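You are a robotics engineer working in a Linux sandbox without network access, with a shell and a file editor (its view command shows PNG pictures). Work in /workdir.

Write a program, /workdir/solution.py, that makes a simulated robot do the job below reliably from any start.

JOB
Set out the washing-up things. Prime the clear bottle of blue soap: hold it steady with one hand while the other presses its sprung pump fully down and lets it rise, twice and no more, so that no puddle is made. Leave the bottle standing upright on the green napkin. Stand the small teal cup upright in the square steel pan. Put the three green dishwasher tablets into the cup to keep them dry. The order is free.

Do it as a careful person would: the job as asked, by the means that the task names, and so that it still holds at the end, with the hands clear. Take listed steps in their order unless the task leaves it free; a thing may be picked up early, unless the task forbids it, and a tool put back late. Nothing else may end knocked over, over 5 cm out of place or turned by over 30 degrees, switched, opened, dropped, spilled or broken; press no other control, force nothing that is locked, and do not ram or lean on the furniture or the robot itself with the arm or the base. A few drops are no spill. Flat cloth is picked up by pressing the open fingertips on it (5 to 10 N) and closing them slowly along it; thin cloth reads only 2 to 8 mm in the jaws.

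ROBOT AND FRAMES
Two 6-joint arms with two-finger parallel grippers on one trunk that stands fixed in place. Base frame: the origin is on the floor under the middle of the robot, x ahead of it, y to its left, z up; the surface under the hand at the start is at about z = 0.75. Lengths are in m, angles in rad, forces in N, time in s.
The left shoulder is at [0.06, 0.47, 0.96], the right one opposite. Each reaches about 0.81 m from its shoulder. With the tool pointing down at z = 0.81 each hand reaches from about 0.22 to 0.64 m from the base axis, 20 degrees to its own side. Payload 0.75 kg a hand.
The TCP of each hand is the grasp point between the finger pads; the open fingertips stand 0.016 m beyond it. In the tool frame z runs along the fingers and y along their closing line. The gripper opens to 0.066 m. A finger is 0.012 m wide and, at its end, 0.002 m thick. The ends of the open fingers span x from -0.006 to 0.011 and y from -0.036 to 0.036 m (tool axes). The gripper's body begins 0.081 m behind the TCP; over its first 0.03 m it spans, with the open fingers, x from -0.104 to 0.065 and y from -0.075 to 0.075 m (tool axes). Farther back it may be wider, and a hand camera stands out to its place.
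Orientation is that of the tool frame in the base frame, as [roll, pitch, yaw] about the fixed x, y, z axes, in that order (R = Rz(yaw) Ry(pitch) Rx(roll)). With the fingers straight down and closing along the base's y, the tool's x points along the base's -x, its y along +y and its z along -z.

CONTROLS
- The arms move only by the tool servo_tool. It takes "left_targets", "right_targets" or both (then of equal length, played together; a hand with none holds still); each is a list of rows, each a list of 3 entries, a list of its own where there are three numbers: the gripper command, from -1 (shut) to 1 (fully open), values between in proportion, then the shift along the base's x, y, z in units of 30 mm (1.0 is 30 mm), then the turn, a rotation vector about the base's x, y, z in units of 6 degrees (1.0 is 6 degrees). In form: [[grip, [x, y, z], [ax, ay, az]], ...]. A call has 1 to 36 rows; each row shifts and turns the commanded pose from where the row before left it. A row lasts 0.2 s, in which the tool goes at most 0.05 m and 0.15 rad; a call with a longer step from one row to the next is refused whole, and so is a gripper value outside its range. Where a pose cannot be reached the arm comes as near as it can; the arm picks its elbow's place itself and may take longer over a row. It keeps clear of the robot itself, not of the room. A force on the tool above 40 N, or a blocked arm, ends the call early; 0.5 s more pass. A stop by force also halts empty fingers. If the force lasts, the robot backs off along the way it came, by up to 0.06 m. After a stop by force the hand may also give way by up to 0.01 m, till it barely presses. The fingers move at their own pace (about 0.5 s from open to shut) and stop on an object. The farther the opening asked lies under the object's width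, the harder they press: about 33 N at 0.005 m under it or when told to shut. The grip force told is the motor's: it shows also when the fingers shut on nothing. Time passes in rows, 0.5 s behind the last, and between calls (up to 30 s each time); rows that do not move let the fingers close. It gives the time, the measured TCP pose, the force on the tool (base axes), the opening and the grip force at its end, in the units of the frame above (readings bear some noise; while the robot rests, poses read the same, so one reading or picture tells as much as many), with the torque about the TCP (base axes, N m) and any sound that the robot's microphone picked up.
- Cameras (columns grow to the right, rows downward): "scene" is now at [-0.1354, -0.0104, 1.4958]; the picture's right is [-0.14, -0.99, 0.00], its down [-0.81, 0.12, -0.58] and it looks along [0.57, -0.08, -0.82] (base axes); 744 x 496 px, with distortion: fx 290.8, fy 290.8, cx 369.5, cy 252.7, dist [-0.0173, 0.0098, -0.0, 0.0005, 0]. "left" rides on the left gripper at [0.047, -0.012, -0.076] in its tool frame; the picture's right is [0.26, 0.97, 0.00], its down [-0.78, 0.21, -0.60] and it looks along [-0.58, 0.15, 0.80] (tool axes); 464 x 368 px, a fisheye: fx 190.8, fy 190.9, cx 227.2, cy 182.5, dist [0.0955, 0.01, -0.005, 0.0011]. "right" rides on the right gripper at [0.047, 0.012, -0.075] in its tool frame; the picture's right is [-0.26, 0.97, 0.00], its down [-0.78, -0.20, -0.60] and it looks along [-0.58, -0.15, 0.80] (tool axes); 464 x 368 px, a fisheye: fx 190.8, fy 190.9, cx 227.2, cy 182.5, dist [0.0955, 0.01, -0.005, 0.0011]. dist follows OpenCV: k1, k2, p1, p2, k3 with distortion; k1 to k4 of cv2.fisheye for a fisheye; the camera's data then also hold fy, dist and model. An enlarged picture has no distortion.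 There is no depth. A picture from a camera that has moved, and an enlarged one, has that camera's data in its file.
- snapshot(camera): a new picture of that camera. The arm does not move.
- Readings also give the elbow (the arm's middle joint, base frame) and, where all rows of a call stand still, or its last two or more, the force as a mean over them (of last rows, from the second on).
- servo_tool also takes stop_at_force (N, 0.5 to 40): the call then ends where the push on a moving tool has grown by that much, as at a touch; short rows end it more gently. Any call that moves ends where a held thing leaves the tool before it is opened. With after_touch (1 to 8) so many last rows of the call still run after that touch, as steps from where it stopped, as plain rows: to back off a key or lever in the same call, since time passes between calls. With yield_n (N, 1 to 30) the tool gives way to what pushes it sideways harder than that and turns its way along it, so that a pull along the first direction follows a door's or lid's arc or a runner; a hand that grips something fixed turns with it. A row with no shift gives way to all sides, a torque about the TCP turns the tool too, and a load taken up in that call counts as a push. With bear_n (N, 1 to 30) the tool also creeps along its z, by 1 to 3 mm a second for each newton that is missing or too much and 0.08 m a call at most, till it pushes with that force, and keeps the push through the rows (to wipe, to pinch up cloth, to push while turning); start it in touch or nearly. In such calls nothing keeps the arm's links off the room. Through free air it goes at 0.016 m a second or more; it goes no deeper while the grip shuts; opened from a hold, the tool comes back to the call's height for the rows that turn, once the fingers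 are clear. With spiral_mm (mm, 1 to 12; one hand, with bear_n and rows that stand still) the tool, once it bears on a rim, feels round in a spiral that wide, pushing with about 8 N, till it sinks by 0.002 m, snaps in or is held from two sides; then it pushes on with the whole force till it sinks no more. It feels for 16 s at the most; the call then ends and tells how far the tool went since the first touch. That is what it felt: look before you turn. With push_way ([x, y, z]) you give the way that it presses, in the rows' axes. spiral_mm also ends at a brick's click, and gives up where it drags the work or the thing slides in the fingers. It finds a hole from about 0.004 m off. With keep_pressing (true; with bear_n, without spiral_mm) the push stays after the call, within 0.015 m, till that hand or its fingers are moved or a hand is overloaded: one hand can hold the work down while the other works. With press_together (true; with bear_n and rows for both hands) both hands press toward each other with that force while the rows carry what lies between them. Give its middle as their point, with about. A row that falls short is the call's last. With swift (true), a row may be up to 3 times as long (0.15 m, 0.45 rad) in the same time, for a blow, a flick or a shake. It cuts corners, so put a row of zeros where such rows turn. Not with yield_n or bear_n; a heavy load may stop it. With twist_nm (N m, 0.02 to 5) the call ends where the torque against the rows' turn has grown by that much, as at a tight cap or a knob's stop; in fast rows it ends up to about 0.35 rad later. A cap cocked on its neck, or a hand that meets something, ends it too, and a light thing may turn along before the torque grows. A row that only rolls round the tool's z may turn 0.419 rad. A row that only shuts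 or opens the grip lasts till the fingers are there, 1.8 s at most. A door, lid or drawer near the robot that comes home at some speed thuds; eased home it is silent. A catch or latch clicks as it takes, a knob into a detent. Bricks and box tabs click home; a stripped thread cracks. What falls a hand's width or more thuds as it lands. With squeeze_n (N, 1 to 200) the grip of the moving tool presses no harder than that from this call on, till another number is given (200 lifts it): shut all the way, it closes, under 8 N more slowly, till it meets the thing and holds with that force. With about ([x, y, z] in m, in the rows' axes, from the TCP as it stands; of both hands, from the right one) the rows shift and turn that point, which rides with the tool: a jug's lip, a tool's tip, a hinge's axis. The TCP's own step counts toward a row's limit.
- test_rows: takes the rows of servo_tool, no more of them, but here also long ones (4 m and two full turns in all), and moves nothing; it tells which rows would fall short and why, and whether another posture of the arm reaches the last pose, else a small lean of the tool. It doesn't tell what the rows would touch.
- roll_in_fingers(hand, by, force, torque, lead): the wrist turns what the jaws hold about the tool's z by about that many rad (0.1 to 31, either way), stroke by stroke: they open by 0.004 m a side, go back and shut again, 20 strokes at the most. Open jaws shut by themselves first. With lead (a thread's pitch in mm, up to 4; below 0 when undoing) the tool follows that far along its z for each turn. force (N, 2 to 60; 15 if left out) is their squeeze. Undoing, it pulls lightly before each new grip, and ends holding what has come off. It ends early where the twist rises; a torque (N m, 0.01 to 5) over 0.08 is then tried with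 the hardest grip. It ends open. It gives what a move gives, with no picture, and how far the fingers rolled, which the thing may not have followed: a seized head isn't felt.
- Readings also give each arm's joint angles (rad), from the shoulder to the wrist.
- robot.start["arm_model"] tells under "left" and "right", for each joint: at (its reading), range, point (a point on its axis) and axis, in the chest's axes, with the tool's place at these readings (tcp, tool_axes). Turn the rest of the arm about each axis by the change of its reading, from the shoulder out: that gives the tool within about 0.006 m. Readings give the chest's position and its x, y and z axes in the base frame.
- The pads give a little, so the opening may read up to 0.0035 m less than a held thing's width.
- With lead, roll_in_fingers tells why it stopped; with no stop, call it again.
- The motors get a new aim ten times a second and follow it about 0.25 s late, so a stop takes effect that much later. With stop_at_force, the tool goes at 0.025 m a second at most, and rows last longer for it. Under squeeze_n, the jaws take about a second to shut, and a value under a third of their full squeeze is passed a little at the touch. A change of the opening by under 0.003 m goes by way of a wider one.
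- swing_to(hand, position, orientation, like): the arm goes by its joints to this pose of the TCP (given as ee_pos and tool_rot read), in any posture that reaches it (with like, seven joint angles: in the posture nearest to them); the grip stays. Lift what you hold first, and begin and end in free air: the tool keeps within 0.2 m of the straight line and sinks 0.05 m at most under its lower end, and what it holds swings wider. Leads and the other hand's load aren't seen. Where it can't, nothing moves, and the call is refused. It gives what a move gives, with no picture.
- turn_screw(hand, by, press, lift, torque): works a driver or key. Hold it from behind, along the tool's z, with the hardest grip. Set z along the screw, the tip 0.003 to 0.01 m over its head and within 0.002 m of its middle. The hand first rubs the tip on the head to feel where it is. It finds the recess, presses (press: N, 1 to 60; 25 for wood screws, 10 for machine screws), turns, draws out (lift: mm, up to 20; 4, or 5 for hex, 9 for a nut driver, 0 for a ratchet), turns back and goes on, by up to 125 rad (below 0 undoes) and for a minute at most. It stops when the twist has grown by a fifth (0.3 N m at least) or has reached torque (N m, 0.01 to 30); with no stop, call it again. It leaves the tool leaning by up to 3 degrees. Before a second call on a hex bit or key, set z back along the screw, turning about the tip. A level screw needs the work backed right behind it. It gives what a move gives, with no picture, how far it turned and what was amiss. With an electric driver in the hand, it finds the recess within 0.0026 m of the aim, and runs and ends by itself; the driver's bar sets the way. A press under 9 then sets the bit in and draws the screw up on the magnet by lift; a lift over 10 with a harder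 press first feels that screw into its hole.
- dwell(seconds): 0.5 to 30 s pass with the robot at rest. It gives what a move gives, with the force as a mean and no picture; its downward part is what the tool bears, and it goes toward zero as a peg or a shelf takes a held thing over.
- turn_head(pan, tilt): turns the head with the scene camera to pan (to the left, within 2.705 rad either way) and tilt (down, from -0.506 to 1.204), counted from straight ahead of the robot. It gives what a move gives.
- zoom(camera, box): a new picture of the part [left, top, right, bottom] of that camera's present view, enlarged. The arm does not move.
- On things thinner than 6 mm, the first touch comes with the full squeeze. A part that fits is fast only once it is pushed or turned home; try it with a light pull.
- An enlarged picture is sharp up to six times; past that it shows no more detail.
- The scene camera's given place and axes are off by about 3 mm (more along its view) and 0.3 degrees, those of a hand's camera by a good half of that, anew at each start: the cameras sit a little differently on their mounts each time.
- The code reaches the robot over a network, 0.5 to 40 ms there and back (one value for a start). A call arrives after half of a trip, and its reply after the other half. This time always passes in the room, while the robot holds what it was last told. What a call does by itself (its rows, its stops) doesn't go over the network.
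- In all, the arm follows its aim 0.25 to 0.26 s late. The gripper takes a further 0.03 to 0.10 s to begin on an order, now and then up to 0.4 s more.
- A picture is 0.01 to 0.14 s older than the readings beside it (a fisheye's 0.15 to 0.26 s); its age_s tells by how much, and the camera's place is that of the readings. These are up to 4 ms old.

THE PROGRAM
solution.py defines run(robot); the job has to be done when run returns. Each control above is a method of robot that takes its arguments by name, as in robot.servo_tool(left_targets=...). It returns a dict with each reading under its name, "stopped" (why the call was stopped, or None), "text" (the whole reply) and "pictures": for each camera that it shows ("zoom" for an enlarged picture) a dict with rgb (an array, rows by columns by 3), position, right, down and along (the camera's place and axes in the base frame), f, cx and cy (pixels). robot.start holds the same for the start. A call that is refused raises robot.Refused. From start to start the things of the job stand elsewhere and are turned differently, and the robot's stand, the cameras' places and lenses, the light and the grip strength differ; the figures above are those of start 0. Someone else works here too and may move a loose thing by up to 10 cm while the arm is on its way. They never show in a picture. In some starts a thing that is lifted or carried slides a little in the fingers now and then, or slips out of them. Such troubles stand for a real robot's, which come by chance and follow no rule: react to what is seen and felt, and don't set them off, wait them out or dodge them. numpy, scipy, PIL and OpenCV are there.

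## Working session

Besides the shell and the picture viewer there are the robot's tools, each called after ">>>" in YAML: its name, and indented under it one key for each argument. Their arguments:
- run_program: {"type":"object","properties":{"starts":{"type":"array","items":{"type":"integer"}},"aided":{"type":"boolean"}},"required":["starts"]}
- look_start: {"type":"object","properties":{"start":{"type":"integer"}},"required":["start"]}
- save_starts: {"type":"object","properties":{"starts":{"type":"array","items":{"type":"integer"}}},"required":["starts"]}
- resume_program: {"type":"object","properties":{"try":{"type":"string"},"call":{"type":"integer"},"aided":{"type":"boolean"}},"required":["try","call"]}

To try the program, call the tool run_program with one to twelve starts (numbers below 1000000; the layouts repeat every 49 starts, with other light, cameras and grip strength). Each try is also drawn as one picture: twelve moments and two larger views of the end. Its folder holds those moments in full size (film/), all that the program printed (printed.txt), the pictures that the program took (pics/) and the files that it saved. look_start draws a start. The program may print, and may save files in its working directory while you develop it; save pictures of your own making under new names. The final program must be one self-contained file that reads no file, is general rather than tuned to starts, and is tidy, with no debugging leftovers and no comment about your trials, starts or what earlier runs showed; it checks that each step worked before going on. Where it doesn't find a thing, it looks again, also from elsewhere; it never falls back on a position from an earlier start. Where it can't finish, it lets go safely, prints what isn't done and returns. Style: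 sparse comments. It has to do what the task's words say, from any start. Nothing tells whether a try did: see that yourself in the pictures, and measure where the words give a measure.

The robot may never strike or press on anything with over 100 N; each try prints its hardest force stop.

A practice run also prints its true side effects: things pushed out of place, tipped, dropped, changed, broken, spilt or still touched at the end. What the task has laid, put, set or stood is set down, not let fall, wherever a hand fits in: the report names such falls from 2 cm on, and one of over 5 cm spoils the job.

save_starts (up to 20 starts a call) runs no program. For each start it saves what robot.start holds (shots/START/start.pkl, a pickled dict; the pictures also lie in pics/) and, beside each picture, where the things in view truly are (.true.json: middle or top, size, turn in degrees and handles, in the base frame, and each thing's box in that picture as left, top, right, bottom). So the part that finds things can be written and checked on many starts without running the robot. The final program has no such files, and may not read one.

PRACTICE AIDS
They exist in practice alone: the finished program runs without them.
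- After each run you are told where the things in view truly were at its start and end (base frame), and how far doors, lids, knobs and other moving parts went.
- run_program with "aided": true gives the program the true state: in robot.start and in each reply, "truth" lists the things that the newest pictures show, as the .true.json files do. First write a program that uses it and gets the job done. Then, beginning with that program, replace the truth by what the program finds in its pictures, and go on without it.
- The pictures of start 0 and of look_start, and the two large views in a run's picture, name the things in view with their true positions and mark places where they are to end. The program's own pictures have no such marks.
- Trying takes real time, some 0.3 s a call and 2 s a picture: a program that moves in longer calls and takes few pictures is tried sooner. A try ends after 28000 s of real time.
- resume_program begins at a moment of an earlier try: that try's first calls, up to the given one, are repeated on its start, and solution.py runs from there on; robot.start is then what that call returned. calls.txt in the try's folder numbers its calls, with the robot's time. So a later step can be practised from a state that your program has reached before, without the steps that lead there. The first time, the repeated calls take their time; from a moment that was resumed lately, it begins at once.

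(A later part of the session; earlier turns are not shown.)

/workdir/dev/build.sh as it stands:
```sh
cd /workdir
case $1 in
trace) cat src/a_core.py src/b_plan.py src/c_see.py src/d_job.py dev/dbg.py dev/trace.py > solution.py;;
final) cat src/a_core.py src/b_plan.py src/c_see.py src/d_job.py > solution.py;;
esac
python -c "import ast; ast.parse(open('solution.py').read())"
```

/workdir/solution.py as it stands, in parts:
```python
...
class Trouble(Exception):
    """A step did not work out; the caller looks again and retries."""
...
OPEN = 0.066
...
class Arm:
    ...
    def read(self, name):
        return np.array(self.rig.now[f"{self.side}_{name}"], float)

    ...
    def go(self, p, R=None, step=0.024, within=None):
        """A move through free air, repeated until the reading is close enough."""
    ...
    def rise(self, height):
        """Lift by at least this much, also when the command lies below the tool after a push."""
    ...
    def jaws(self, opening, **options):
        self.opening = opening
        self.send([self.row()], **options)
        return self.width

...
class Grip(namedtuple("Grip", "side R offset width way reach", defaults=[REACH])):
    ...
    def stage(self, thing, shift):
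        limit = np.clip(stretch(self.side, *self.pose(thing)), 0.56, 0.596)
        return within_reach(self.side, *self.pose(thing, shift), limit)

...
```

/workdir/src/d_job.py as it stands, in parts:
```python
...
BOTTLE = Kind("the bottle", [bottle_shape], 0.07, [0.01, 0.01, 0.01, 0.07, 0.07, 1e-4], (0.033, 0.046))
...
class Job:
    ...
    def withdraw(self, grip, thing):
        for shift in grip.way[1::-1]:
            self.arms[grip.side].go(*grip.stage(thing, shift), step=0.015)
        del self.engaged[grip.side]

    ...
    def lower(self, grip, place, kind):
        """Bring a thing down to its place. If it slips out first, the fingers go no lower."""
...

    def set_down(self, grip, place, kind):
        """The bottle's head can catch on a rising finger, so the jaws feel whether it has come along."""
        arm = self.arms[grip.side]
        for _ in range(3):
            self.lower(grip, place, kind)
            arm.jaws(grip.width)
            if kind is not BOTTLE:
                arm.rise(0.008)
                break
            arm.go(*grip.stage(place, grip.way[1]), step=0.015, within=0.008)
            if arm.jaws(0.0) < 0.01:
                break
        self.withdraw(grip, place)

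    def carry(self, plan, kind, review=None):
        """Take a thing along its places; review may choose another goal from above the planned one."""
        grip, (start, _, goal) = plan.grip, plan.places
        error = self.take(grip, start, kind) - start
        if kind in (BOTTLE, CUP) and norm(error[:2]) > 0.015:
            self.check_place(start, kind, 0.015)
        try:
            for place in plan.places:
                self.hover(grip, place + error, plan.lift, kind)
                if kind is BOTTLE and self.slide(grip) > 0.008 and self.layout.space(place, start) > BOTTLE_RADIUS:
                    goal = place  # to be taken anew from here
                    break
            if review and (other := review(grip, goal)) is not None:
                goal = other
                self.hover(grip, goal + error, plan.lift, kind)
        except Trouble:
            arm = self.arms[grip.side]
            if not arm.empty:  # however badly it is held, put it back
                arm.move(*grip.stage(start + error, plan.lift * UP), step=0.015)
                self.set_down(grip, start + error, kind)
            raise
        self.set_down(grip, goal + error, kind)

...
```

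```bash
cd /workdir; cat src/b_plan.py
```

```text
# ---------------------------------------------------------------- planning

def block(low, high):
    axes = [np.linspace(a, b, int((b - a) / 0.02) + 2) for a, b in zip(low, high)]
    return np.stack(np.meshgrid(*axes), -1).reshape(-1, 3)


# Near full stretch the joints' friction reads as a large force, the more so under a load.
REACH, LOADED_REACH, EASY_REACH = 0.592, 0.575, 0.555
NAPKIN_GAP = 0.002
THINGS = ("bottle", "cup", "pan", "napkin")
HAND_BODY = np.vstack([block([-0.022, -0.075, -0.111], [0.022, 0.075, -0.081]),
                       block([-0.104, -0.025, -0.111], [-0.03, 0.025, -0.081]),
                       block([-0.125, -0.035, -0.2], [0.035, 0.035, -0.125]),
                       block([0.03, -0.027, -0.095], [0.065, 0.027, -0.06])])


@lru_cache(maxsize=None)
def fingers(width):
    return np.vstack([finger(width, sign, *np.arange(0, 0.09, 0.007)) for sign in (1, -1)])


def hand(p, R, width=OPEN):
    return np.vstack([fingers(round(width, 3)), HAND_BODY]) @ R.T + p


def forearm(side, p, R):
    q = inverse(side, p, R, 1)
    back = -about(2, MIRROR[side] * q[0]) @ about(1, q[1] + q[2]) @ UP
    return p - HAND * R[:, 2] + np.outer(np.linspace(0, FOREARM, 11), back)


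def posture(side, p, R, limit=REACH):
    """How hard a pose is to hold, and the easiest joint angles for it; None when out of reach."""
    reach, options = stretch(side, p, R), []
    for bend in (1, -1) if reach < limit else ():
        q = inverse(side, p, R, bend)
        margin = min(*(q - JOINT_LOW), *(JOINT_HIGH - q), abs(q[4]) - 0.25)
        if margin > 0.02:
            cramp = 3 * max(0, 0.5 - margin) + 30 * max(0, 0.12 - margin)
            options.append((max(0, reach - 0.53) / 0.02 + cramp + 0.05 * norm(q[3:]), q))
    return min(options, key=lambda option: option[0], default=None)


def outward(side, p):
    return bearing(p[:3] - SHOULDER[side])


def within_reach(side, p, R, limit=REACH):
    while stretch(side, p, R) > limit and norm((p - SHOULDER[side])[:2]) > 0.3:
        p = p - 0.001 * level(outward(side, p))
    return p, R


def post_gap(points, centre, radius, top):
    return np.maximum(np.hypot(*(points[:, :2] - centre[:2]).T) - radius, points[:, 2] - top)


def nozzle_gap(points, bottle, down=0.0):
    x, y, z = ((points - bottle[:3]) @ about(2, bottle[5])).T
    return np.sqrt((x - np.clip(x, 0.02, 0.058)) ** 2 + y ** 2 + (z - np.clip(z, 0.038 - down, 0.038)) ** 2) - 0.0055


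class Layout:
    """Poses of the things, None for one that is not in sight, and the attitudes of hands that have failed."""

    def __init__(self):
        self.bottle = self.cup = self.pan = self.napkin = None
        self.tablets, self.clutter, self.failures = [], [], []

    def clearance(self, points, skip=None):
        """The least distance from the points to the robot's own deck and to all things but one."""
        gaps = [np.maximum(points[:, 0] - 0.15, points[:, 2] - 0.835)]
        gaps += [post_gap(points, middle, radius, TABLE + 0.01) for middle, radius in self.clutter]
        if self.bottle is not None and self.bottle is not skip:
            gaps += [post_gap(points, self.bottle, BOTTLE_RADIUS, self.bottle[2] + BOTTLE_TOP),
                     post_gap(points, self.bottle, 0.021, self.bottle[2] + PUMP_TOP), nozzle_gap(points, self.bottle)]
        if self.cup is not None and self.cup is not skip:
            gaps.append(post_gap(points, self.cup, CUP_RADIUS, self.cup[2]))
        if self.pan is not None:
            inside = np.abs((points - self.pan[:3]) @ about(2, self.pan[5]))[:, :2].max(1)
            gaps.append(np.maximum(np.abs(inside - PAN_HALF + 0.008) - 0.008, points[:, 2] - self.pan[2]))
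        for tablet in self.tablets:
            if tablet is not skip:
                local = (points - tablet[:3]) @ about(2, tablet[5])
                gaps.append(np.maximum((np.abs(local[:, :2]) - tablet_size(tablet)[:2] / 2).max(1), local[:, 2]))
        return min(gap.min() for gap in gaps)

    def room(self, side, p, R, width, skip=None):
        """Clearance of a hand and its forearm; only the fingers may come near the table."""
        return min(self.clearance(hand(p, R, width), skip), self.clearance(forearm(side, p, R), skip) - 0.04,
                   (HAND_BODY @ R[2]).min() + p[2] - TABLE - 0.006)

    def passable(self, side, stops, width, skip):
        """Whether a hand can go straight from pose to pose, within its joints' ranges and clear of things."""
        start = posture(side, *stops[0])
        if start is None:
            return False
        q = start[1]
        for (p0, R0), (p1, R1) in zip(stops, stops[1:]):
            spin = turn_of(R1 @ R0.T)
            count = int(max(norm(p1 - p0) / 0.025, norm(spin) / 0.15)) + 1
            for t in np.arange(1, count + 1) / count:
                p, R = p0 + t * (p1 - p0), turn(t * spin) @ R0
                q, before = inverse(side, p, R, np.sign(q[4])), q
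                if (stretch(side, p, R) > 0.597 or np.abs(q - before).max() > 0.7 or abs(q[4]) < 0.2
                        or (q < JOINT_LOW).any() or (q > JOINT_HIGH).any()
                        or self.room(side, p, R, width, skip) < 0.002):
                    return False
        return True

    def in_pan(self, p):
        return self.pan is not None and inset(self.pan, PAN_HALF, p) > 0

    def on_napkin(self, p):
        return -np.inf if self.napkin is None else inset(self.napkin, NAPKIN_HALF, p)

    def space(self, p, skip):
        """How far round a place on the table nothing stands or lies."""
        return self.clearance(at_height(p, TABLE)[None], skip)

    def ready_to_prime(self):
        """The soap will land on bare napkin, while the bottle is off the cloth, which would ruck up under a push."""
        drip = self.bottle[:3] + SPOUT * level(self.bottle[5])
        return (min(self.on_napkin(drip), self.space(drip, self.bottle)) > 0.012
                and self.on_napkin(self.bottle) < 0.01 - BOTTLE_RADIUS)


def inset(square, half, p):
    return half - np.abs((p[:3] - square[:3]) @ about(2, square[5]))[:2].max()


def grid(middle, half, step):
    steps = np.arange(-half, half + 1e-6, step)
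    return [np.array([middle[0] + x, middle[1] + y, middle[2]]) for x, y in product(steps, steps)]


def from_above(*heights):
    return tuple(height * UP for height in heights)


class Grip(namedtuple("Grip", "side R offset width way reach", defaults=[REACH])):
    """In a thing's own axes: a hand's attitude, the place of its fingertips and the stages of its way there."""

    def pose(self, thing, shift=0.0):
        axes = frame(thing)
        return thing[:3] + axes @ (self.offset + shift - self.R @ TIP), axes @ self.R

    def stage(self, thing, shift):
        limit = np.clip(stretch(self.side, *self.pose(thing)), 0.56, 0.596)
        return within_reach(self.side, *self.pose(thing, shift), limit)

    def cost(self, layout, thing, margin, skip=None):
        """Strain and tightness of this grip, infinite if it cannot be had."""
        p, R = self.pose(thing)
        strain = posture(self.side, p, R, self.reach)
        room = layout.room(self.side, p, R, self.width, thing if skip is None else skip) if strain else -1
        if room < margin:
            return np.inf
        failures = sum(side == self.side and norm(R - tried) < 0.5 for side, tried in layout.failures)
        return strain[0] + 100 * max(0, 0.02 - room) + failures

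    def approachable(self, layout, thing):
        stops = [self.pose(thing)] + [self.stage(thing, shift) for shift in self.way[::-1]]
        return layout.passable(self.side, stops, self.width, thing)

    def nozzle_gap(self, shifts, width, down=0.0):
        return min(nozzle_gap(hand(*self.pose(np.zeros(6), shift), width), np.zeros(6), down).min() for shift in shifts)


def ranked(options):
    """The options whose first entry, the cost, is finite, cheapest first."""
    return sorted((option for option in options if np.isfinite(option[0])), key=lambda option: option[0])


def workable(layout, thing, options):
    return ((cost, grip) for cost, grip in ranked(options) if grip.approachable(layout, thing))


def holding_grips(layout, side):
    """The bottle is wider than the jaws, so the open fingers steady it by bearing on both sides of its shoulder."""
    bottle, options = layout.bottle, []
    for aside in range(-65, 66, 5):
        azimuth = outward(side, bottle) - bottle[5] + aside * DEG
        back = -level(azimuth)
        way = (0.07 * back + 0.05 * UP, 0.02 * back + 0.025 * UP, 0.004 * back + 0.009 * UP)
        grip = Grip(side, tool(azimuth, 27 * DEG, np.pi), (BOTTLE_TOP + 0.006) * UP + 0.008 * back, 0.06, way)
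        gap = grip.nozzle_gap((0.006 * back, -0.008 * back, *way[1:]), grip.width, STROKE)
        if gap > 0.004:
            cost = grip.cost(layout, bottle, 0.012) + abs(abs(aside) - 25) * DEG + 300 * max(0, 0.012 - gap)
            options.append((cost, grip))
    return workable(layout, bottle, options)


def pushing_grips(layout, side):
    """The shut fingertips on the middle of the pump."""
    bottle, options = layout.bottle, []
    for aside, pitch in product(range(-45, 46, 15), (35, 45, 55, 65)):
        R = tool(outward(side, bottle) - bottle[5] + aside * DEG, pitch * DEG)
        grip = Grip(side, R, (PUMP_TOP + 0.008) * UP, 0.0, from_above(0.065, 0.032, 0.013))
        if grip.nozzle_gap([0.0], 0.0) > 0.004:
            options.append((grip.cost(layout, bottle, 0.012) + (abs(aside) + 2 * abs(pitch - 55)) * DEG, grip))
    return workable(layout, bottle, options)


def plan_priming(layout):
    """The cost and the grips of the best pair of hands that keep apart."""
    bottle, pairs = layout.bottle, [(np.inf, None, None)]
    for holder, presser in (("right", "left"), ("left", "right")):
        holds = [(cost, hold, cKDTree(hand(*hold.pose(bottle), hold.width)))
                 for cost, hold in holding_grips(layout, holder)]
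        for push_cost, push in pushing_grips(layout, presser) if holds else ():
            points = hand(*push.pose(bottle, -0.01 * UP), 0.0)
            for cost, hold, body in holds:
                apart = body.query(points[points[:, 2] > bottle[2] + 0.065])[0].min()
                if apart > 0.028:
                    pairs.append((cost + push_cost + 100 * max(0, 0.05 - apart), hold, push))
    return min(pairs, key=lambda pair: pair[0])


def bottle_grips(layout, side, reach):
    """The fingers take the pump's head from two sides, their tips so low that they cannot work the pump."""
    bottle, options = layout.bottle, []
    for azimuth, pitch in product(np.radians(range(0, 360, 10)), np.radians(range(30, 151, 10))):
        height = BOTTLE_TOP + 0.005 + 0.005 * abs(np.cos(pitch))
        offset = height * UP + (0.033 - height) / np.tan(pitch) * level(azimuth)
        grip = Grip(side, tool(azimuth, pitch), offset, 0.06, from_above(0.085, 0.05, 0.025, 0.01), reach)
        cost = grip.cost(layout, bottle, 0.012) + 1.5 * abs(pitch - 80 * DEG)
        if np.isfinite(cost):
            p, R = grip.pose(bottle)
            gap = min(grip.nozzle_gap([0.0], 0.038), grip.nozzle_gap([0.0], 0.05),
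                      grip.nozzle_gap(from_above(0, 0.012, 0.024), grip.width))
            if gap > 0.004 and layout.clearance(HAND_BODY @ R.T + p) > 0.01:
                options.append((cost + 300 * max(0, 0.012 - gap), grip))
    return workable(layout, bottle, options)


def tablet_grips(layout, tablet, sides, quarters, off_middle=0.0):
    """Grips across a tablet's width (even quarters) or length, if need be a little askew or toward its near end."""
    options, size, tips = [], tablet_size(tablet), (-45, *range(-40, 41, 10), 45)
    for side, quarter, askew, tip, gap in product(sides, quarters, (0, 10, -10, 20, -20), tips, (0.018, 0.012)):
        R, depth = tool((90 * quarter + askew) * DEG, (90 + tip) * DEG), size[2] / 2 - 0.001
        width = size[1 - quarter % 2] + gap + 0.004 * bool(askew)
        offset = off_middle * np.sign(tip) * size * level(90 * quarter * DEG) - depth * UP
        grip = Grip(side, R, offset, width, from_above(*(depth + np.array([0.078, 0.038, 0.02, 0.006]))))
        cost = grip.cost(layout, tablet, 0.001 if off_middle else 0.004)
        options.append((cost + 0.04 * abs(tip) + 0.15 * abs(askew) + (gap < 0.015), grip))
    return workable(layout, tablet, options)


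def dropping_grips(layout, depth):
    """The left hand's fingertips, with a tablet between them, this deep in the cup."""
    way, options = from_above(*(depth + np.array([0.065, 0.04, 0.022, 0.004]))), []
    for angle, tip in product(range(0, 360, 20), (0, -10, -20)):
        grip = Grip("left", tool(angle * DEG, (90 + tip) * DEG), -depth * UP, TABLET[1], way)
        options.append((grip.cost(layout, layout.cup, 0.012) + 0.1 * abs(tip), grip))
    return workable(layout, layout.cup, options)


def cup_grips(layout):
    """One finger inside the cup and one outside."""
    options = []
    for angle, tip, inner in product(range(0, 360, 20), (0, 10, -10, 20, -20, 30), (1, -1)):
        offset = inner * (CUP_RADIUS - 0.002) * level((angle + 90) * DEG) - 0.014 * UP
        R = tool(angle * DEG, (90 + tip) * DEG)
        grip = Grip("left", R, offset, 0.02, from_above(0.08, 0.045, 0.022), LOADED_REACH)
        options.append((grip.cost(layout, layout.cup, 0.01) + 0.075 * abs(tip), grip))
    return workable(layout, layout.cup, options)


def room_round(layout, p):
    """How far round a point, at its height, there is nothing but the bottle."""
    for radius in np.arange(0.03, 0.065, 0.002):
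        if layout.clearance(ring(radius, 0) + p, layout.bottle) < 0.001:
            return radius
    return 0.065


def bottle_way(layout, goal):
    """The bottle's shortest low way to the goal: how high to lift it, and a place to pass."""
    start, goal = at_height(layout.bottle, TABLE), at_height(goal, TABLE)
    sideways = level(bearing(goal - start) + np.pi / 2)
    vias = [start + share * (goal - start) + aside * sideways
            for aside in (0, 0.03, -0.03, 0.06, -0.06, 0.1, -0.1) for share in (0.5, 0.25, 0.0, -0.15)]
    for lift in (0.025, 0.04):
        low = (lift - 0.02) * UP
        need = min(BOTTLE_RADIUS + 0.02, room_round(layout, start + low) - 0.002)
        for via in vias:
            way = np.vstack([np.linspace(start, via, 12), np.linspace(via, goal, 20)])
            if all(room_round(layout, p + low) > need for p in way):
                return lift, via
    return CUP_HEIGHT + 0.02, vias[0]


def priming_places(layout):
    """Poses for the bottle beside the napkin, in reach of both arms, with the nozzle over the cloth."""
    places, trial = [], copy(layout)
    for quarter, along in product(range(4), np.arange(-0.125, 0.126, 0.025)):
        yaw = layout.napkin[5] + quarter * np.pi / 2
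        p = layout.napkin[:3] - (NAPKIN_HALF + BOTTLE_RADIUS + NAPKIN_GAP) * level(yaw) + along * level(yaw + np.pi / 2)
        trial.bottle = pose(at_height(p, TABLE + COLLAR_Z), yaw)
        if norm((p - SHOULDER["left"])[:2]) < 0.78 and layout.space(p, layout.bottle) > BOTTLE_RADIUS + 0.015 \
                and layout.space(p + SPOUT * level(yaw), layout.bottle) > 0.025:
            places.append((0.5 * plan_priming(trial)[0] + 20 * max(0, abs(along) - 0.1), trial.bottle))
    return ranked(places)


def any_turn(places):
    return [(cost, pose(p, yaw)) for cost, p in places for yaw in np.radians(range(0, 360, 20))]


def napkin_places(layout):
    middle = at_height(layout.napkin, TABLE + COLLAR_Z)
    places = [(30 * norm(p - middle), p) for p in grid(middle, 0.06, 0.02)
              if layout.on_napkin(p) > 0.095 and layout.space(p, layout.bottle) > BOTTLE_RADIUS + 0.015]
    return any_turn(ranked(places)[:9])


def halfway_places(layout, thing, middle, radius):
    """Free places near a point, off the napkin if possible, for handing a thing on or taking a new grip."""
    places = [(20 * norm(p - middle) + 3 * (layout.on_napkin(p) > 0.015 - radius), p) for p in grid(middle, 0.12, 0.03)
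              if not layout.in_pan(p) and layout.space(p, thing) > radius]
    return any_turn(ranked(places)[:5])


def pan_places(layout):
    middle = at_height(layout.pan, TABLE + 0.004 + CUP_HEIGHT)
    return any_turn((25 * gap, middle - gap * level(outward("left", middle))) for gap in (0, 0.015, 0.03, 0.045))


Carry = namedtuple("Carry", "cost grip lift places")


def plan_carry(layout, thing, grips, goals, way):
    """The cheapest way to take the thing to one of the goals; way(goal) gives the lift and the places to pass."""
    options, ways = [], {}
    for (grip_cost, grip), (goal_cost, goal) in product(islice(grips, 120), goals):
        angle = wrap(goal[5] - thing[5])
        strain = posture(grip.side, *grip.pose(goal), grip.reach)
        if strain:
            options.append((grip_cost + goal_cost + strain[0] + 0.5 * abs(angle), grip, goal, angle))
    for cost, grip, goal, angle in ranked(options)[:300]:
        if np.isfinite(grip.cost(layout, goal, 0.006, thing)):
            if tuple(goal[:2]) not in ways:
                ways[tuple(goal[:2])] = way(goal)
            lift, via = ways[tuple(goal[:2])]
            places = [thing, pose(at_height(via, goal[2]), thing[5] + angle / 2), goal]
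            stops = [grip.pose(thing)] + [grip.stage(place, lift * UP) for place in places]
            if layout.passable(grip.side, stops, grip.width, thing):
                return Carry(cost, grip, lift, places)
    return None


def plan_bottle(layout, goals, reach=EASY_REACH):
    carries = (plan_carry(layout, layout.bottle, bottle_grips(layout, side, reach), goals, partial(bottle_way, layout))
               for side in ("right", "left"))
    return min(filter(None, carries), key=lambda carry: carry.cost, default=None)


def over_the_pan(thing, goal):
    return PAN_HEIGHT + 0.018, (thing[:3] + goal[:3]) / 2
```

```bash
cd /workdir; cat src/c_see.py; cat dev/only_bottle.py; cat dev/hooked.py; cat dev/resume.py; cat dev/trace.py
```

```text
# ---------------------------------------------------------------- finding the things

CELL = 0.002
CELLS = np.moveaxis(np.mgrid[0.17:0.8:CELL, -0.54:0.5:CELL, 0:1][..., 0], 0, -1)
WORK_AREA = np.array([[x, y, TABLE] for x in (0.19, 0.8) for y in (-0.47, 0.45)])
STANDING = [0.01, 0.01, 0.001, 1e-4, 1e-4, 0.1]
WOOD = np.array([1.25, 1, 0.88], np.float32)


def balance(view):
    """Take out the colour cast, going by the wood of the table."""
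    uv = view.project(CELLS[::8, ::8].reshape(-1, 3) + TABLE * UP)
    x, y = uv[view.shows(uv)].astype(int).T
    colours = view.rgb[y, x]
    redness = colours[:, 0] / (colours.sum(1) + 30)
    wood = np.median(colours[redness > np.median(redness)], 0)
    view.rgb *= WOOD * wood[1] / wood


def hsv(view):
    return cv2.split(cv2.cvtColor(cv2.GaussianBlur(view.rgb, (0, 0), 0.7), cv2.COLOR_RGB2HSV))


def tinted(view, low, high, least):
    hue, saturation, _ = hsv(view)
    return (hue > low) & (hue < high) & (saturation > least)


def top_view(view, mask, z):
    """A mask of the picture as seen from straight above, true for what lies at the height z."""
    uv = view.project(CELLS.reshape(-1, 3) + z * UP).reshape(len(CELLS), -1, 2)
    return cv2.remap(np.float32(mask & ~view.hidden), np.float32(uv), None, cv2.INTER_LINEAR)


def best_patch(view, mask, z, half_length, half_width, rim=1):
    """Score and pose of the rectangle at the height z, or of its rim, that the mask fills best and no farther."""
    plan, best = top_view(view, mask, z), (0, None)
    span = int(1.5 * half_length / CELL) + 8
    x, y = np.mgrid[-span:span + 1, -span:span + 1] * CELL
    for yaw in np.radians(range(0, 90 if half_length == half_width else 180, 4)):
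        c, s = np.cos(yaw), np.sin(yaw)
        beyond = np.maximum(np.abs(c * x + s * y) - half_length, np.abs(c * y - s * x) - half_width)
        inside, border = (beyond < 0) & (beyond > -rim), (beyond > 0.003) & (beyond < 0.012)
        score = cv2.filter2D(plan, -1, inside / inside.sum() - border / border.sum(), borderType=cv2.BORDER_CONSTANT)
        if score.max() > best[0]:
            best = (score.max(), pose(CELLS.reshape(-1, 3)[score.argmax()] + z * UP, yaw))
    return best


def settle(view, shape, x, reach):
    """Fit a thing that stands upright at a known height; None if too little of its outline shows."""
    shifted = view.project(x[:3] + search(view, shape(x), reach)[0])
    x, quality = fit(view, shape, pose(view.on_plane(shifted, x[2])[0], x[5]), STANDING, (6, 4, 3, 2))
    return pose(x[:3], x[5]) if quality > 0.4 else None


def nozzle_yaw(view, bottle):
    white, yaws, scores = view.feature("white"), np.radians(range(360)), []
    for yaw in yaws:
        axis = bottle[:3] + np.outer(np.linspace(0.036, 0.057, 12), level(yaw)) + 0.038 * UP
        aside = np.cross(level(yaw), axis[0] - view.position)
        aside *= 0.0075 / norm(aside)
        middle, *sides = (sample(white, view.project(axis + k * aside)) for k in (0, 1, -1))
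        scores.append(np.sort(middle)[1] + sum(np.clip(middle - side, -0.1, 0.1).mean() for side in sides))
    return yaws[gaussian_filter1d(scores, 2, mode="wrap").argmax()]


def find_bottle(view):
    score, x = best_patch(view, tinted(view, 215, 265, 0.25), TABLE + 0.035, 0.04, 0.04)
    bottle = settle(view, bottle_shape, pose(at_height(x, TABLE + COLLAR_Z)), 0.035) if score > 0.2 else None
    return None if bottle is None else pose(bottle[:3], nozzle_yaw(view, bottle))


def find_cup(view):
    score, x = best_patch(view, tinted(view, 155, 200, 0.4), TABLE + CUP_HEIGHT / 2, 0.035, 0.035)
    return settle(view, cup_shape, pose(at_height(x, TABLE + CUP_HEIGHT)), 0.025) if score > 0.3 else None


def find_pan(view):
    white = view.feature("white")
    shiny = white > cv2.GaussianBlur(white, (0, 0), 8) + 0.05
    score, x = best_patch(view, shiny, TABLE + PAN_HEIGHT, PAN_HALF, PAN_HALF, rim=0.007)
    return settle(view, pan_shape, x, 0.01) if score > 0.3 else None


def find_napkin(view):
    """A rucked napkin has no square outline; the square that covers it best stands for it."""
    score, x = best_patch(view, tinted(view, 85, 160, 0.15), TABLE, NAPKIN_HALF, NAPKIN_HALF)
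    if score < 0.4:
        return None
    exact = settle(view, napkin_shape, x, 0.01)
    return x if exact is None else exact


def hide_thing(view, parts):
    for part in parts:
        view.hide(part.points)


def hide_tablet(view, tablet):
    view.hidden |= view.covered(box_shape(tablet_size(tablet), None, tablet)[0].points, 1)


def upset_tablet(view, layers, near):
    """Try a tablet's green and white layers in all the ways it can lie; its pose, unless green side up fits best."""
    uv, span, best = view.project(near)[0], int(view.pixels(0.028, near)), (-np.inf,)
    seen = np.dstack([cv2.getRectSubPix(np.float32(np.where(view.hidden, 0.5, layer)), (3 * span + 1,) * 2, uv)
                      for layer in layers])
    for size, sign, yaw in product(TABLET_SIZES, (1, -1), np.radians(range(0, 180, 10))):
        R, across, usual = about(2, yaw), np.eye(3)[size.argmin()], size is TABLET and sign == 1
        middle, drawn = at_height(near, TABLE + size[2] / 2), np.zeros((2 * span + 1, 2 * span + 1, 2), np.float32)
        offset = view.project(middle)[0] - span
        corners = np.array(list(product((-0.5, 0.5), repeat=3))) * size * (1 - across / 2)
        for side in sorted((sign, -sign), key=lambda side: side * (view.position - middle) @ R @ across):
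            layer = view.project(middle + (corners + side * size * across / 4) @ R.T) - offset
            cv2.fillConvexPoly(drawn, cv2.convexHull(np.int32(16 * layer)), (1, 0) if side == sign else (0, 1), shift=4)
        _, overlap, _, (x, y) = cv2.minMaxLoc(cv2.matchTemplate(seen, drawn, cv2.TM_CCORR))
        gain = (2 * overlap - drawn.sum()) * (1 + 0.15 * usual)
        if gain > best[0]:
            shares = (seen[y:y + len(drawn), x:x + len(drawn)] * drawn).sum((0, 1)) / (drawn.sum((0, 1)) + 1)
            top = at_height(view.on_plane(uv + (x, y) - span / 2, middle[2])[0], TABLE + size[2])
            best = (gain, None if usual or shares.min() < 0.6 else pose(top, yaw))
    return best[1]


def find_tablets(view, layout, expected):
    """Tablets are green on top, lighter than the napkin, and white below; one that fell may lie on any side."""
    _, saturation, value = hsv(view)
    green = tinted(view, 85, 160, 0.08)
    napkin = np.zeros_like(green) if layout.napkin is None else view.covered(napkin_shape(layout.napkin)[0].points)
    cloth = np.percentile(value[napkin & green], 90) if (napkin & green).sum() > 500 else 100
    green &= ~napkin | (value > 1.1 * cloth)
    paleness = np.uint8(np.clip(view.rgb.min(2), 0, 255))
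    white = ~green & (saturation < 0.2) & (paleness > 1.15 * cv2.medianBlur(paleness, 61) + 6)
    tablets = []
    for mask, most, clearly_green in ((green & (value > 0.77 * cloth), 3, True), (green | white, expected, False)):
        for _ in range(5):
            score, tablet = best_patch(view, mask, TABLE + TABLET[2], *TABLET[:2] / 2)
            if score < 0.5 or len(tablets) >= most:
                break
            upset = upset_tablet(view, (green, white), tablet[:3])
            if upset is not None or clearly_green:
                tablets.append(tablet if upset is None else upset)
                hide_tablet(view, tablets[-1])
            mask &= ~view.covered(tablet_shape(tablet)[0].points, 1)
    return tablets


def find_clutter(view, napkin):
    """Middle and radius of whatever else lies on the napkin; a thin streak is only a fold."""
    within = np.abs((CELLS + TABLE * UP - napkin[:3]) @ frame(napkin)).max(2) < NAPKIN_HALF - 0.008
    other = within & (top_view(view, ~tinted(view, 85, 160, 0.15), TABLE) > 0.8)
    count, labels = cv2.connectedComponents(cv2.dilate(np.uint8(other), np.ones((7, 7))))
    spots = [np.float32(CELLS[other & (labels == label), :2]) for label in range(1, count)]
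    circles = [(*cv2.minEnclosingCircle(spot), len(spot)) for spot in spots if len(spot) > 20]
    return [(at_height(middle, TABLE), radius + 0.01) for middle, radius, cells in circles
            if cells > 0.5 * (radius / CELL) ** 2]


def read_layout(view, loose_tablets):
    layout = Layout()
    balance(view)
    layout.bottle, layout.cup = find_bottle(view), find_cup(view)
    if layout.bottle is not None:
        hide_thing(view, bottle_shape(layout.bottle) + placed([Part(drum(BOTTLE_RADIUS, -COLLAR_Z, 0))], layout.bottle))
    if layout.cup is not None:
        hide_thing(view, cup_shape(layout.cup))
    layout.pan, layout.napkin = find_pan(view), find_napkin(view)
    layout.tablets = find_tablets(view, layout, loose_tablets)
    for tablet in layout.tablets:
        hide_thing(view, box_shape(tablet_size(tablet), None, tablet))
    if layout.napkin is not None:
        layout.clutter = find_clutter(view, layout.napkin)
    return layout


def complete(layout, other):
    """Add what only a hand's camera has seen, shifted as the nearest thing that both layouts share."""
    shared = [(getattr(layout, name), getattr(other, name)) for name in THINGS]
    shared = [(known, seen) for known, seen in shared if known is not None and seen is not None]

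    def shifted(x):
        known, seen = min(shared, key=lambda pair: norm(pair[1][:2] - x[:2]), default=(x, x))
        return x + pose(at_height(known - seen, 0))

    for name in THINGS:
        if getattr(layout, name) is None and getattr(other, name) is not None:
            setattr(layout, name, shifted(getattr(other, name)))
    for tablet in map(shifted, other.tablets):
        if all(norm(tablet[:2] - known[:2]) > 0.04 for known in layout.tablets):
            layout.tablets.append(tablet)

_run0 = Job.run
def _run(self):
    self.presses = 2
    for k in (self.tablet_step, self.cup_step): self.tries_left[k] = 0
    self.undone = lambda: []
    _run0(self)
Job.run = _run
_sink0 = Arm.sink
def _sink(self, z):
    p0, n0 = self.p[2], _LAST['n']; _sink0(self, z)
    T = {t['name']: t for t in self.rig.now.get('truth', [])}
    b = T.get('hand soap bottle')
    if b: print('SINK from %.1f to %.1f in %d foot %.0f tilt %s' % ((p0 - z) * 1e3, (self.p[2] - z) * 1e3, _LAST['n'] - n0, b['foot_top_z'][0] * 1e3, b.get('tilt')), self.side, np.round(np.array(b['centre'][:2]) * 1e3))
Arm.sink = _sink

PRESSES, STOWED = 2, 0
def run(robot):
    start = dict(robot.dwell(seconds=0.5)); start['pictures'] = {}
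    for cam in ('scene', 'left', 'right'):
        start['pictures'][cam] = robot.snapshot(camera=cam)['pictures'][cam]
    class Proxy:
        def __getattr__(s, n): return start if n == 'start' else getattr(robot, n)
    job = Job(Proxy()); arm = job.rig.right; arm.opening = 0.06
    place = pose([0.572, -0.212, TABLE + COLLAR_Z], 79 * DEG)
    pitch = np.arcsin(-arm.R[2, 2]); R = frame(place).T @ arm.R
    height = BOTTLE_TOP + 0.005 + 0.005 * abs(np.cos(pitch))
    grip = Grip('right', R, height * UP + (0.033 - height) / np.tan(pitch) * level(bearing(R[:, 2])), 0.06, from_above(0.085, 0.05, 0.025, 0.01))
    place[:3] += arm.p - grip.pose(place, 0.05 * UP)[0]
    job.engaged['right'] = (grip, place)
    print('width', arm.jaws(0.0), _tr(True))
    job.set_down(grip, place, BOTTLE)
    print(open('trace.txt').read()[:1800])


def run(robot):
    start = dict(robot.dwell(seconds=0.5)); start['pictures'] = {}
    for cam in ('scene', 'left', 'right'):
        start['pictures'][cam] = robot.snapshot(camera=cam)['pictures'][cam]
    class Proxy:
        def __getattr__(s, n): return start if n == 'start' else getattr(robot, n)
    job = Job(Proxy())
    job.presses, job.stowed = PRESSES, STOWED
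    SETUP(job)
    job.run()


# ---- dev only: trace to a file
import builtins as _b
_LOG = open('trace.txt', 'w')
def log(*a):
    _b.print(*a, file=_LOG, flush=True)
def print(*a):
    _b.print(*a); log(*a)
def _nm(shape): return getattr(shape, '__name__', None) and shape.__name__[:3] or 'box' + shape.args[1][:1]
_locate0 = locate
_fit = fit
_FITS = []
def fit(*a, **k):
    r = _fit(*a, **k); _FITS.append(r); return r
def _locate(view, shape, x0, sigma, reach):
    _FITS.clear(); _locate0(view, shape, x0, sigma, reach)
    return max(_FITS, key=lambda r: r[1])
_RIG = []
def locate(view, shape, x0, sigma, reach):
    x, q = _locate(view, shape, x0, sigma, reach)
    log(f'  d{_N[0] + 1:03d} see', _nm(shape), 'jump', mm(x[:3] - x0[:3]), 'lean/yaw', np.round((x[3:6] - np.r_[0, 0, x0[5]]) / DEG, 1), 'RETRY%d' % len(_FITS) * (len(_FITS) > 1), 'q %.2f' % q)
    shot(view, shape(x), _nm(shape))
    return x if q > 0.5 else None
_LAST = {}
def _tr(full=False):
    out = []
    for t in _RIG[0].now.get('truth', []):
        s = None
        if t['name'] in ('hand soap bottle', 'brush cup', 'dishwasher tablet', 'cake pan', 'bunch of keys'):
            s = t['name'].split()[-1][:3] + ' %.0f %.0f %.0f t%s' % (t['centre'][0] * 1e3, t['centre'][1] * 1e3, t['foot_top_z'][0] * 1e3, t.get('tilt'))
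        if t['name'] == 'hand soap pump': s = 'pump %.1f' % abs(t['now'] * 1e3)
        if t['name'] == 'green napkin': s = 'nap %.0f %.0f %.2f' % (t['centre'][0] * 1e3, t['centre'][1] * 1e3, t['lies_open'])
        if s: out.append(s)
    new = [s for s in out if full or s not in _LAST.get('all', [])]
    _LAST['all'] = (out + _LAST.get('all', []))[:60]
    return '; '.join(new)
def _wrap(cls, name, after):
    f = getattr(cls, name)
    def g(self, *a, **k):
        t0 = _RIG[0].now['time'] if _RIG else 0
        r = f(self, *a, **k)
        after(self, r, a, k, t0)
        return r
    setattr(cls, name, g)
_wrap(Rig, '__init__', lambda s, r, a, k, t0: _RIG.append(s))
def _call(s, r, a, k, t0):
    _LAST['n'] = _LAST.get('n', 0) + 1
    if r.get('stopped'): print('STOP call', _LAST['n'], r['stopped'][:70])
    for arm in (s.left, s.right):
        if 'left_force' in r and norm(arm.read('force')) > 33: log('   HIGHF', a[0], 'c%d' % _LAST['n'], arm.side, arm.read('force'), 'stretch %.3f' % stretch(arm.side, arm.p, arm.R))
    snd = [l for l in r.get('text', '').splitlines() if 'thud' in l or 'heard' in l or 'sound' in l.lower()]
    if snd: log('   SOUND call', _LAST['n'], snd)
_wrap(Rig, 'call', _call)
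for _n in ('press', 'rise', 'jaws'):
    _wrap(Arm, _n, lambda s, r, a, k, t0, _n=_n: log(f' {s.side[0]} {_n}{np.round(a, 3).tolist()} c{_LAST["n"]} p', mm(s.p), 'w', mm(s.width), 'g', s.read('gripper_force'), 'F', s.read('force'), '|', _tr()))
_wrap(Arm, 'go', lambda s, r, a, k, t0: log(f' {s.side[0]} go c{_LAST["n"]} off', mm(s.p - a[0]), 'w', mm(s.width), '|', _tr()))
_wrap(Job, 'hover', lambda s, r, a, k, t0: log('  HOVER off', mm(s.arms[a[0].side].p - a[0].stage(a[1], a[2] * UP)[0]), 'stretch %.3f' % stretch(a[0].side, s.arms[a[0].side].p, s.arms[a[0].side].R), 'dt %.1f' % (s.rig.now['time'] - t0)))
_wrap(Job, 'pump', lambda s, r, a, k, t0: log('  pump depth', mm(r[6]), 'tips', mm((a[0].p + a[0].R @ TIP - r[:3]) @ frame(r) @ about(2, bearing(a[0].R[:, 2]) - r[5])), 'Fh', a[0].read('force'), _tr()))
def _final(s, r, a, k, t0):
    grip, kind = a[0], a[2]; arm = s.arms[grip.side]
    x, q = _locate(arm.look(r[:3], kind.radius + 0.012), kind.shapes[0], r[:6], kind.sigma, 0.012)
    log('  FINAL', kind.name[4:7], 'err', mm((arm.p - grip.pose(x)[0]) @ about(2, bearing(arm.R[:, 1]) - np.pi / 2)), 'q %.2f' % q, 'pitch %.0f' % np.degrees(np.arcsin(-arm.R[2, 2])), 'stretch %.3f' % stretch(arm.side, arm.p, arm.R))
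_wrap(Job, 'home_in', _final)
def _inhand(s, r, a, k, t0):
    grip, place, lift, kind = a; arm = s.arms[grip.side]
    if kind is BOTTLE: return
    F = arm.R @ grip.R.T
    yaw = bearing(F[:, 0]); lean = turn_of(F @ about(2, -yaw))
    x0 = np.r_[arm.p + arm.R @ TIP - F @ grip.offset, lean[:2], yaw]
    view = arm.look(x0[:3], kind.radius + 0.012)
    x, q = _locate(view, kind.shapes[0], x0, kind.sigma, 0.012)
    shot(view, kind.shapes[0](x), 'inhand')
    log(f'  d{_N[0]:03d} INHAND', kind.name[4:7], mm(x[:3] - x0[:3]), 'lean', np.round((x[3:5] - x0[3:5]) / DEG, 1), 'q %.2f' % q, _tr())
_wrap(Job, 'hover', _inhand)
_read_layout = read_layout
def read_layout(view, n):
    _N[0] += 1
    _pk.dump((_RIG[0].now['pictures']['zoom'], _RIG[0].now.get('truth', [])), open(f's{_N[0]:03d}.pkl', 'wb'))
    L = _read_layout(view, n)
    f = lambda x: None if x is None else '%.0f %.0f %.0f' % (x[0] * 1e3, x[1] * 1e3, x[5] / DEG)
    log(f'SURVEY s{_N[0]:03d}', {n[:3]: f(getattr(L, n)) for n in THINGS}, [f(t) + ' h%.0f' % (1e3 * (t[2] - TABLE)) for t in L.tablets], [(mm(m[:2]).tolist(), round(r * 1e3)) for m, r in L.clutter],
        'gap %.1f' % (1e3 * (-L.on_napkin(L.bottle) - BOTTLE_RADIUS)) if L.bottle is not None and L.napkin is not None else '')
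    log('   truth', _tr(True))
    return L
for _n in ('prime', 'carry', 'fetch', 'deliver', 'lay_down'):
    def _before(name):
        f = getattr(Job, name)
        def g(self, *a, **k):
            more = f'{a[1].name} {a[0].grip.side} lift {a[0].lift} to {mm(a[0].places[2][:2])} turn {(a[0].places[2][5] - a[0].places[0][5]) / DEG:.0f}' if name == 'carry' else ''
            log(name.upper(), 't=%.0f' % self.rig.now['time'], 'call', _LAST['n'], more); return f(self, *a, **k)
        setattr(Job, name, g)
    _before(_n)

_settle = settle
def settle(view, shape, x, reach):
    r = _settle(view, shape, x, reach)
    if reach == 0.05: log('  PLACE', _nm(shape), None if r is None else mm(r[:2] - x[:2]))
    return r
_wrap(Job, 'slide', lambda s, r, a, k, t0: log('  SLIDE', mm(r), 'c%d' % _LAST['n'], 'z', mm(s.arms[a[0].side].p[2]), 'w', mm(s.arms[a[0].side].width), '|', _tr()))
```

```bash
cd /workdir; python - <<'EOF'
import re
s=open('src/d_job.py').read()
a=s.index('    def set_down(self'); b=s.index('    def carry(self')
new='''    def free_bottle(self, grip, place):
        """The bottle's head can catch on a rising finger, so the jaws feel whether it has come along."""
        arm = self.arms[grip.side]
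        for opening in (grip.width, OPEN, OPEN):
            arm.jaws(opening)
            arm.go(*grip.stage(place, grip.way[1]), step=0.015, within=0.008)
            if arm.jaws(0.0) < 0.01:
                return
            self.lower(grip, place, BOTTLE)
        raise Trouble("the bottle stays in the fingers")

    def set_down(self, grip, place, kind):
        arm = self.arms[grip.side]
        self.lower(grip, place, kind)
        if kind is BOTTLE:
            self.free_bottle(grip, place)
        else:
            arm.jaws(grip.width)
            arm.rise(0.008)
        self.withdraw(grip, place)

'''
open('src/d_job.py','w').write(s[:a]+new+s[b:])
EOF
sh dev/build.sh trace; cat dev/only_bottle.py >> solution.py; ls runs | tail -3
```

```text
072_start3109
073_start3100
074_start3100
```

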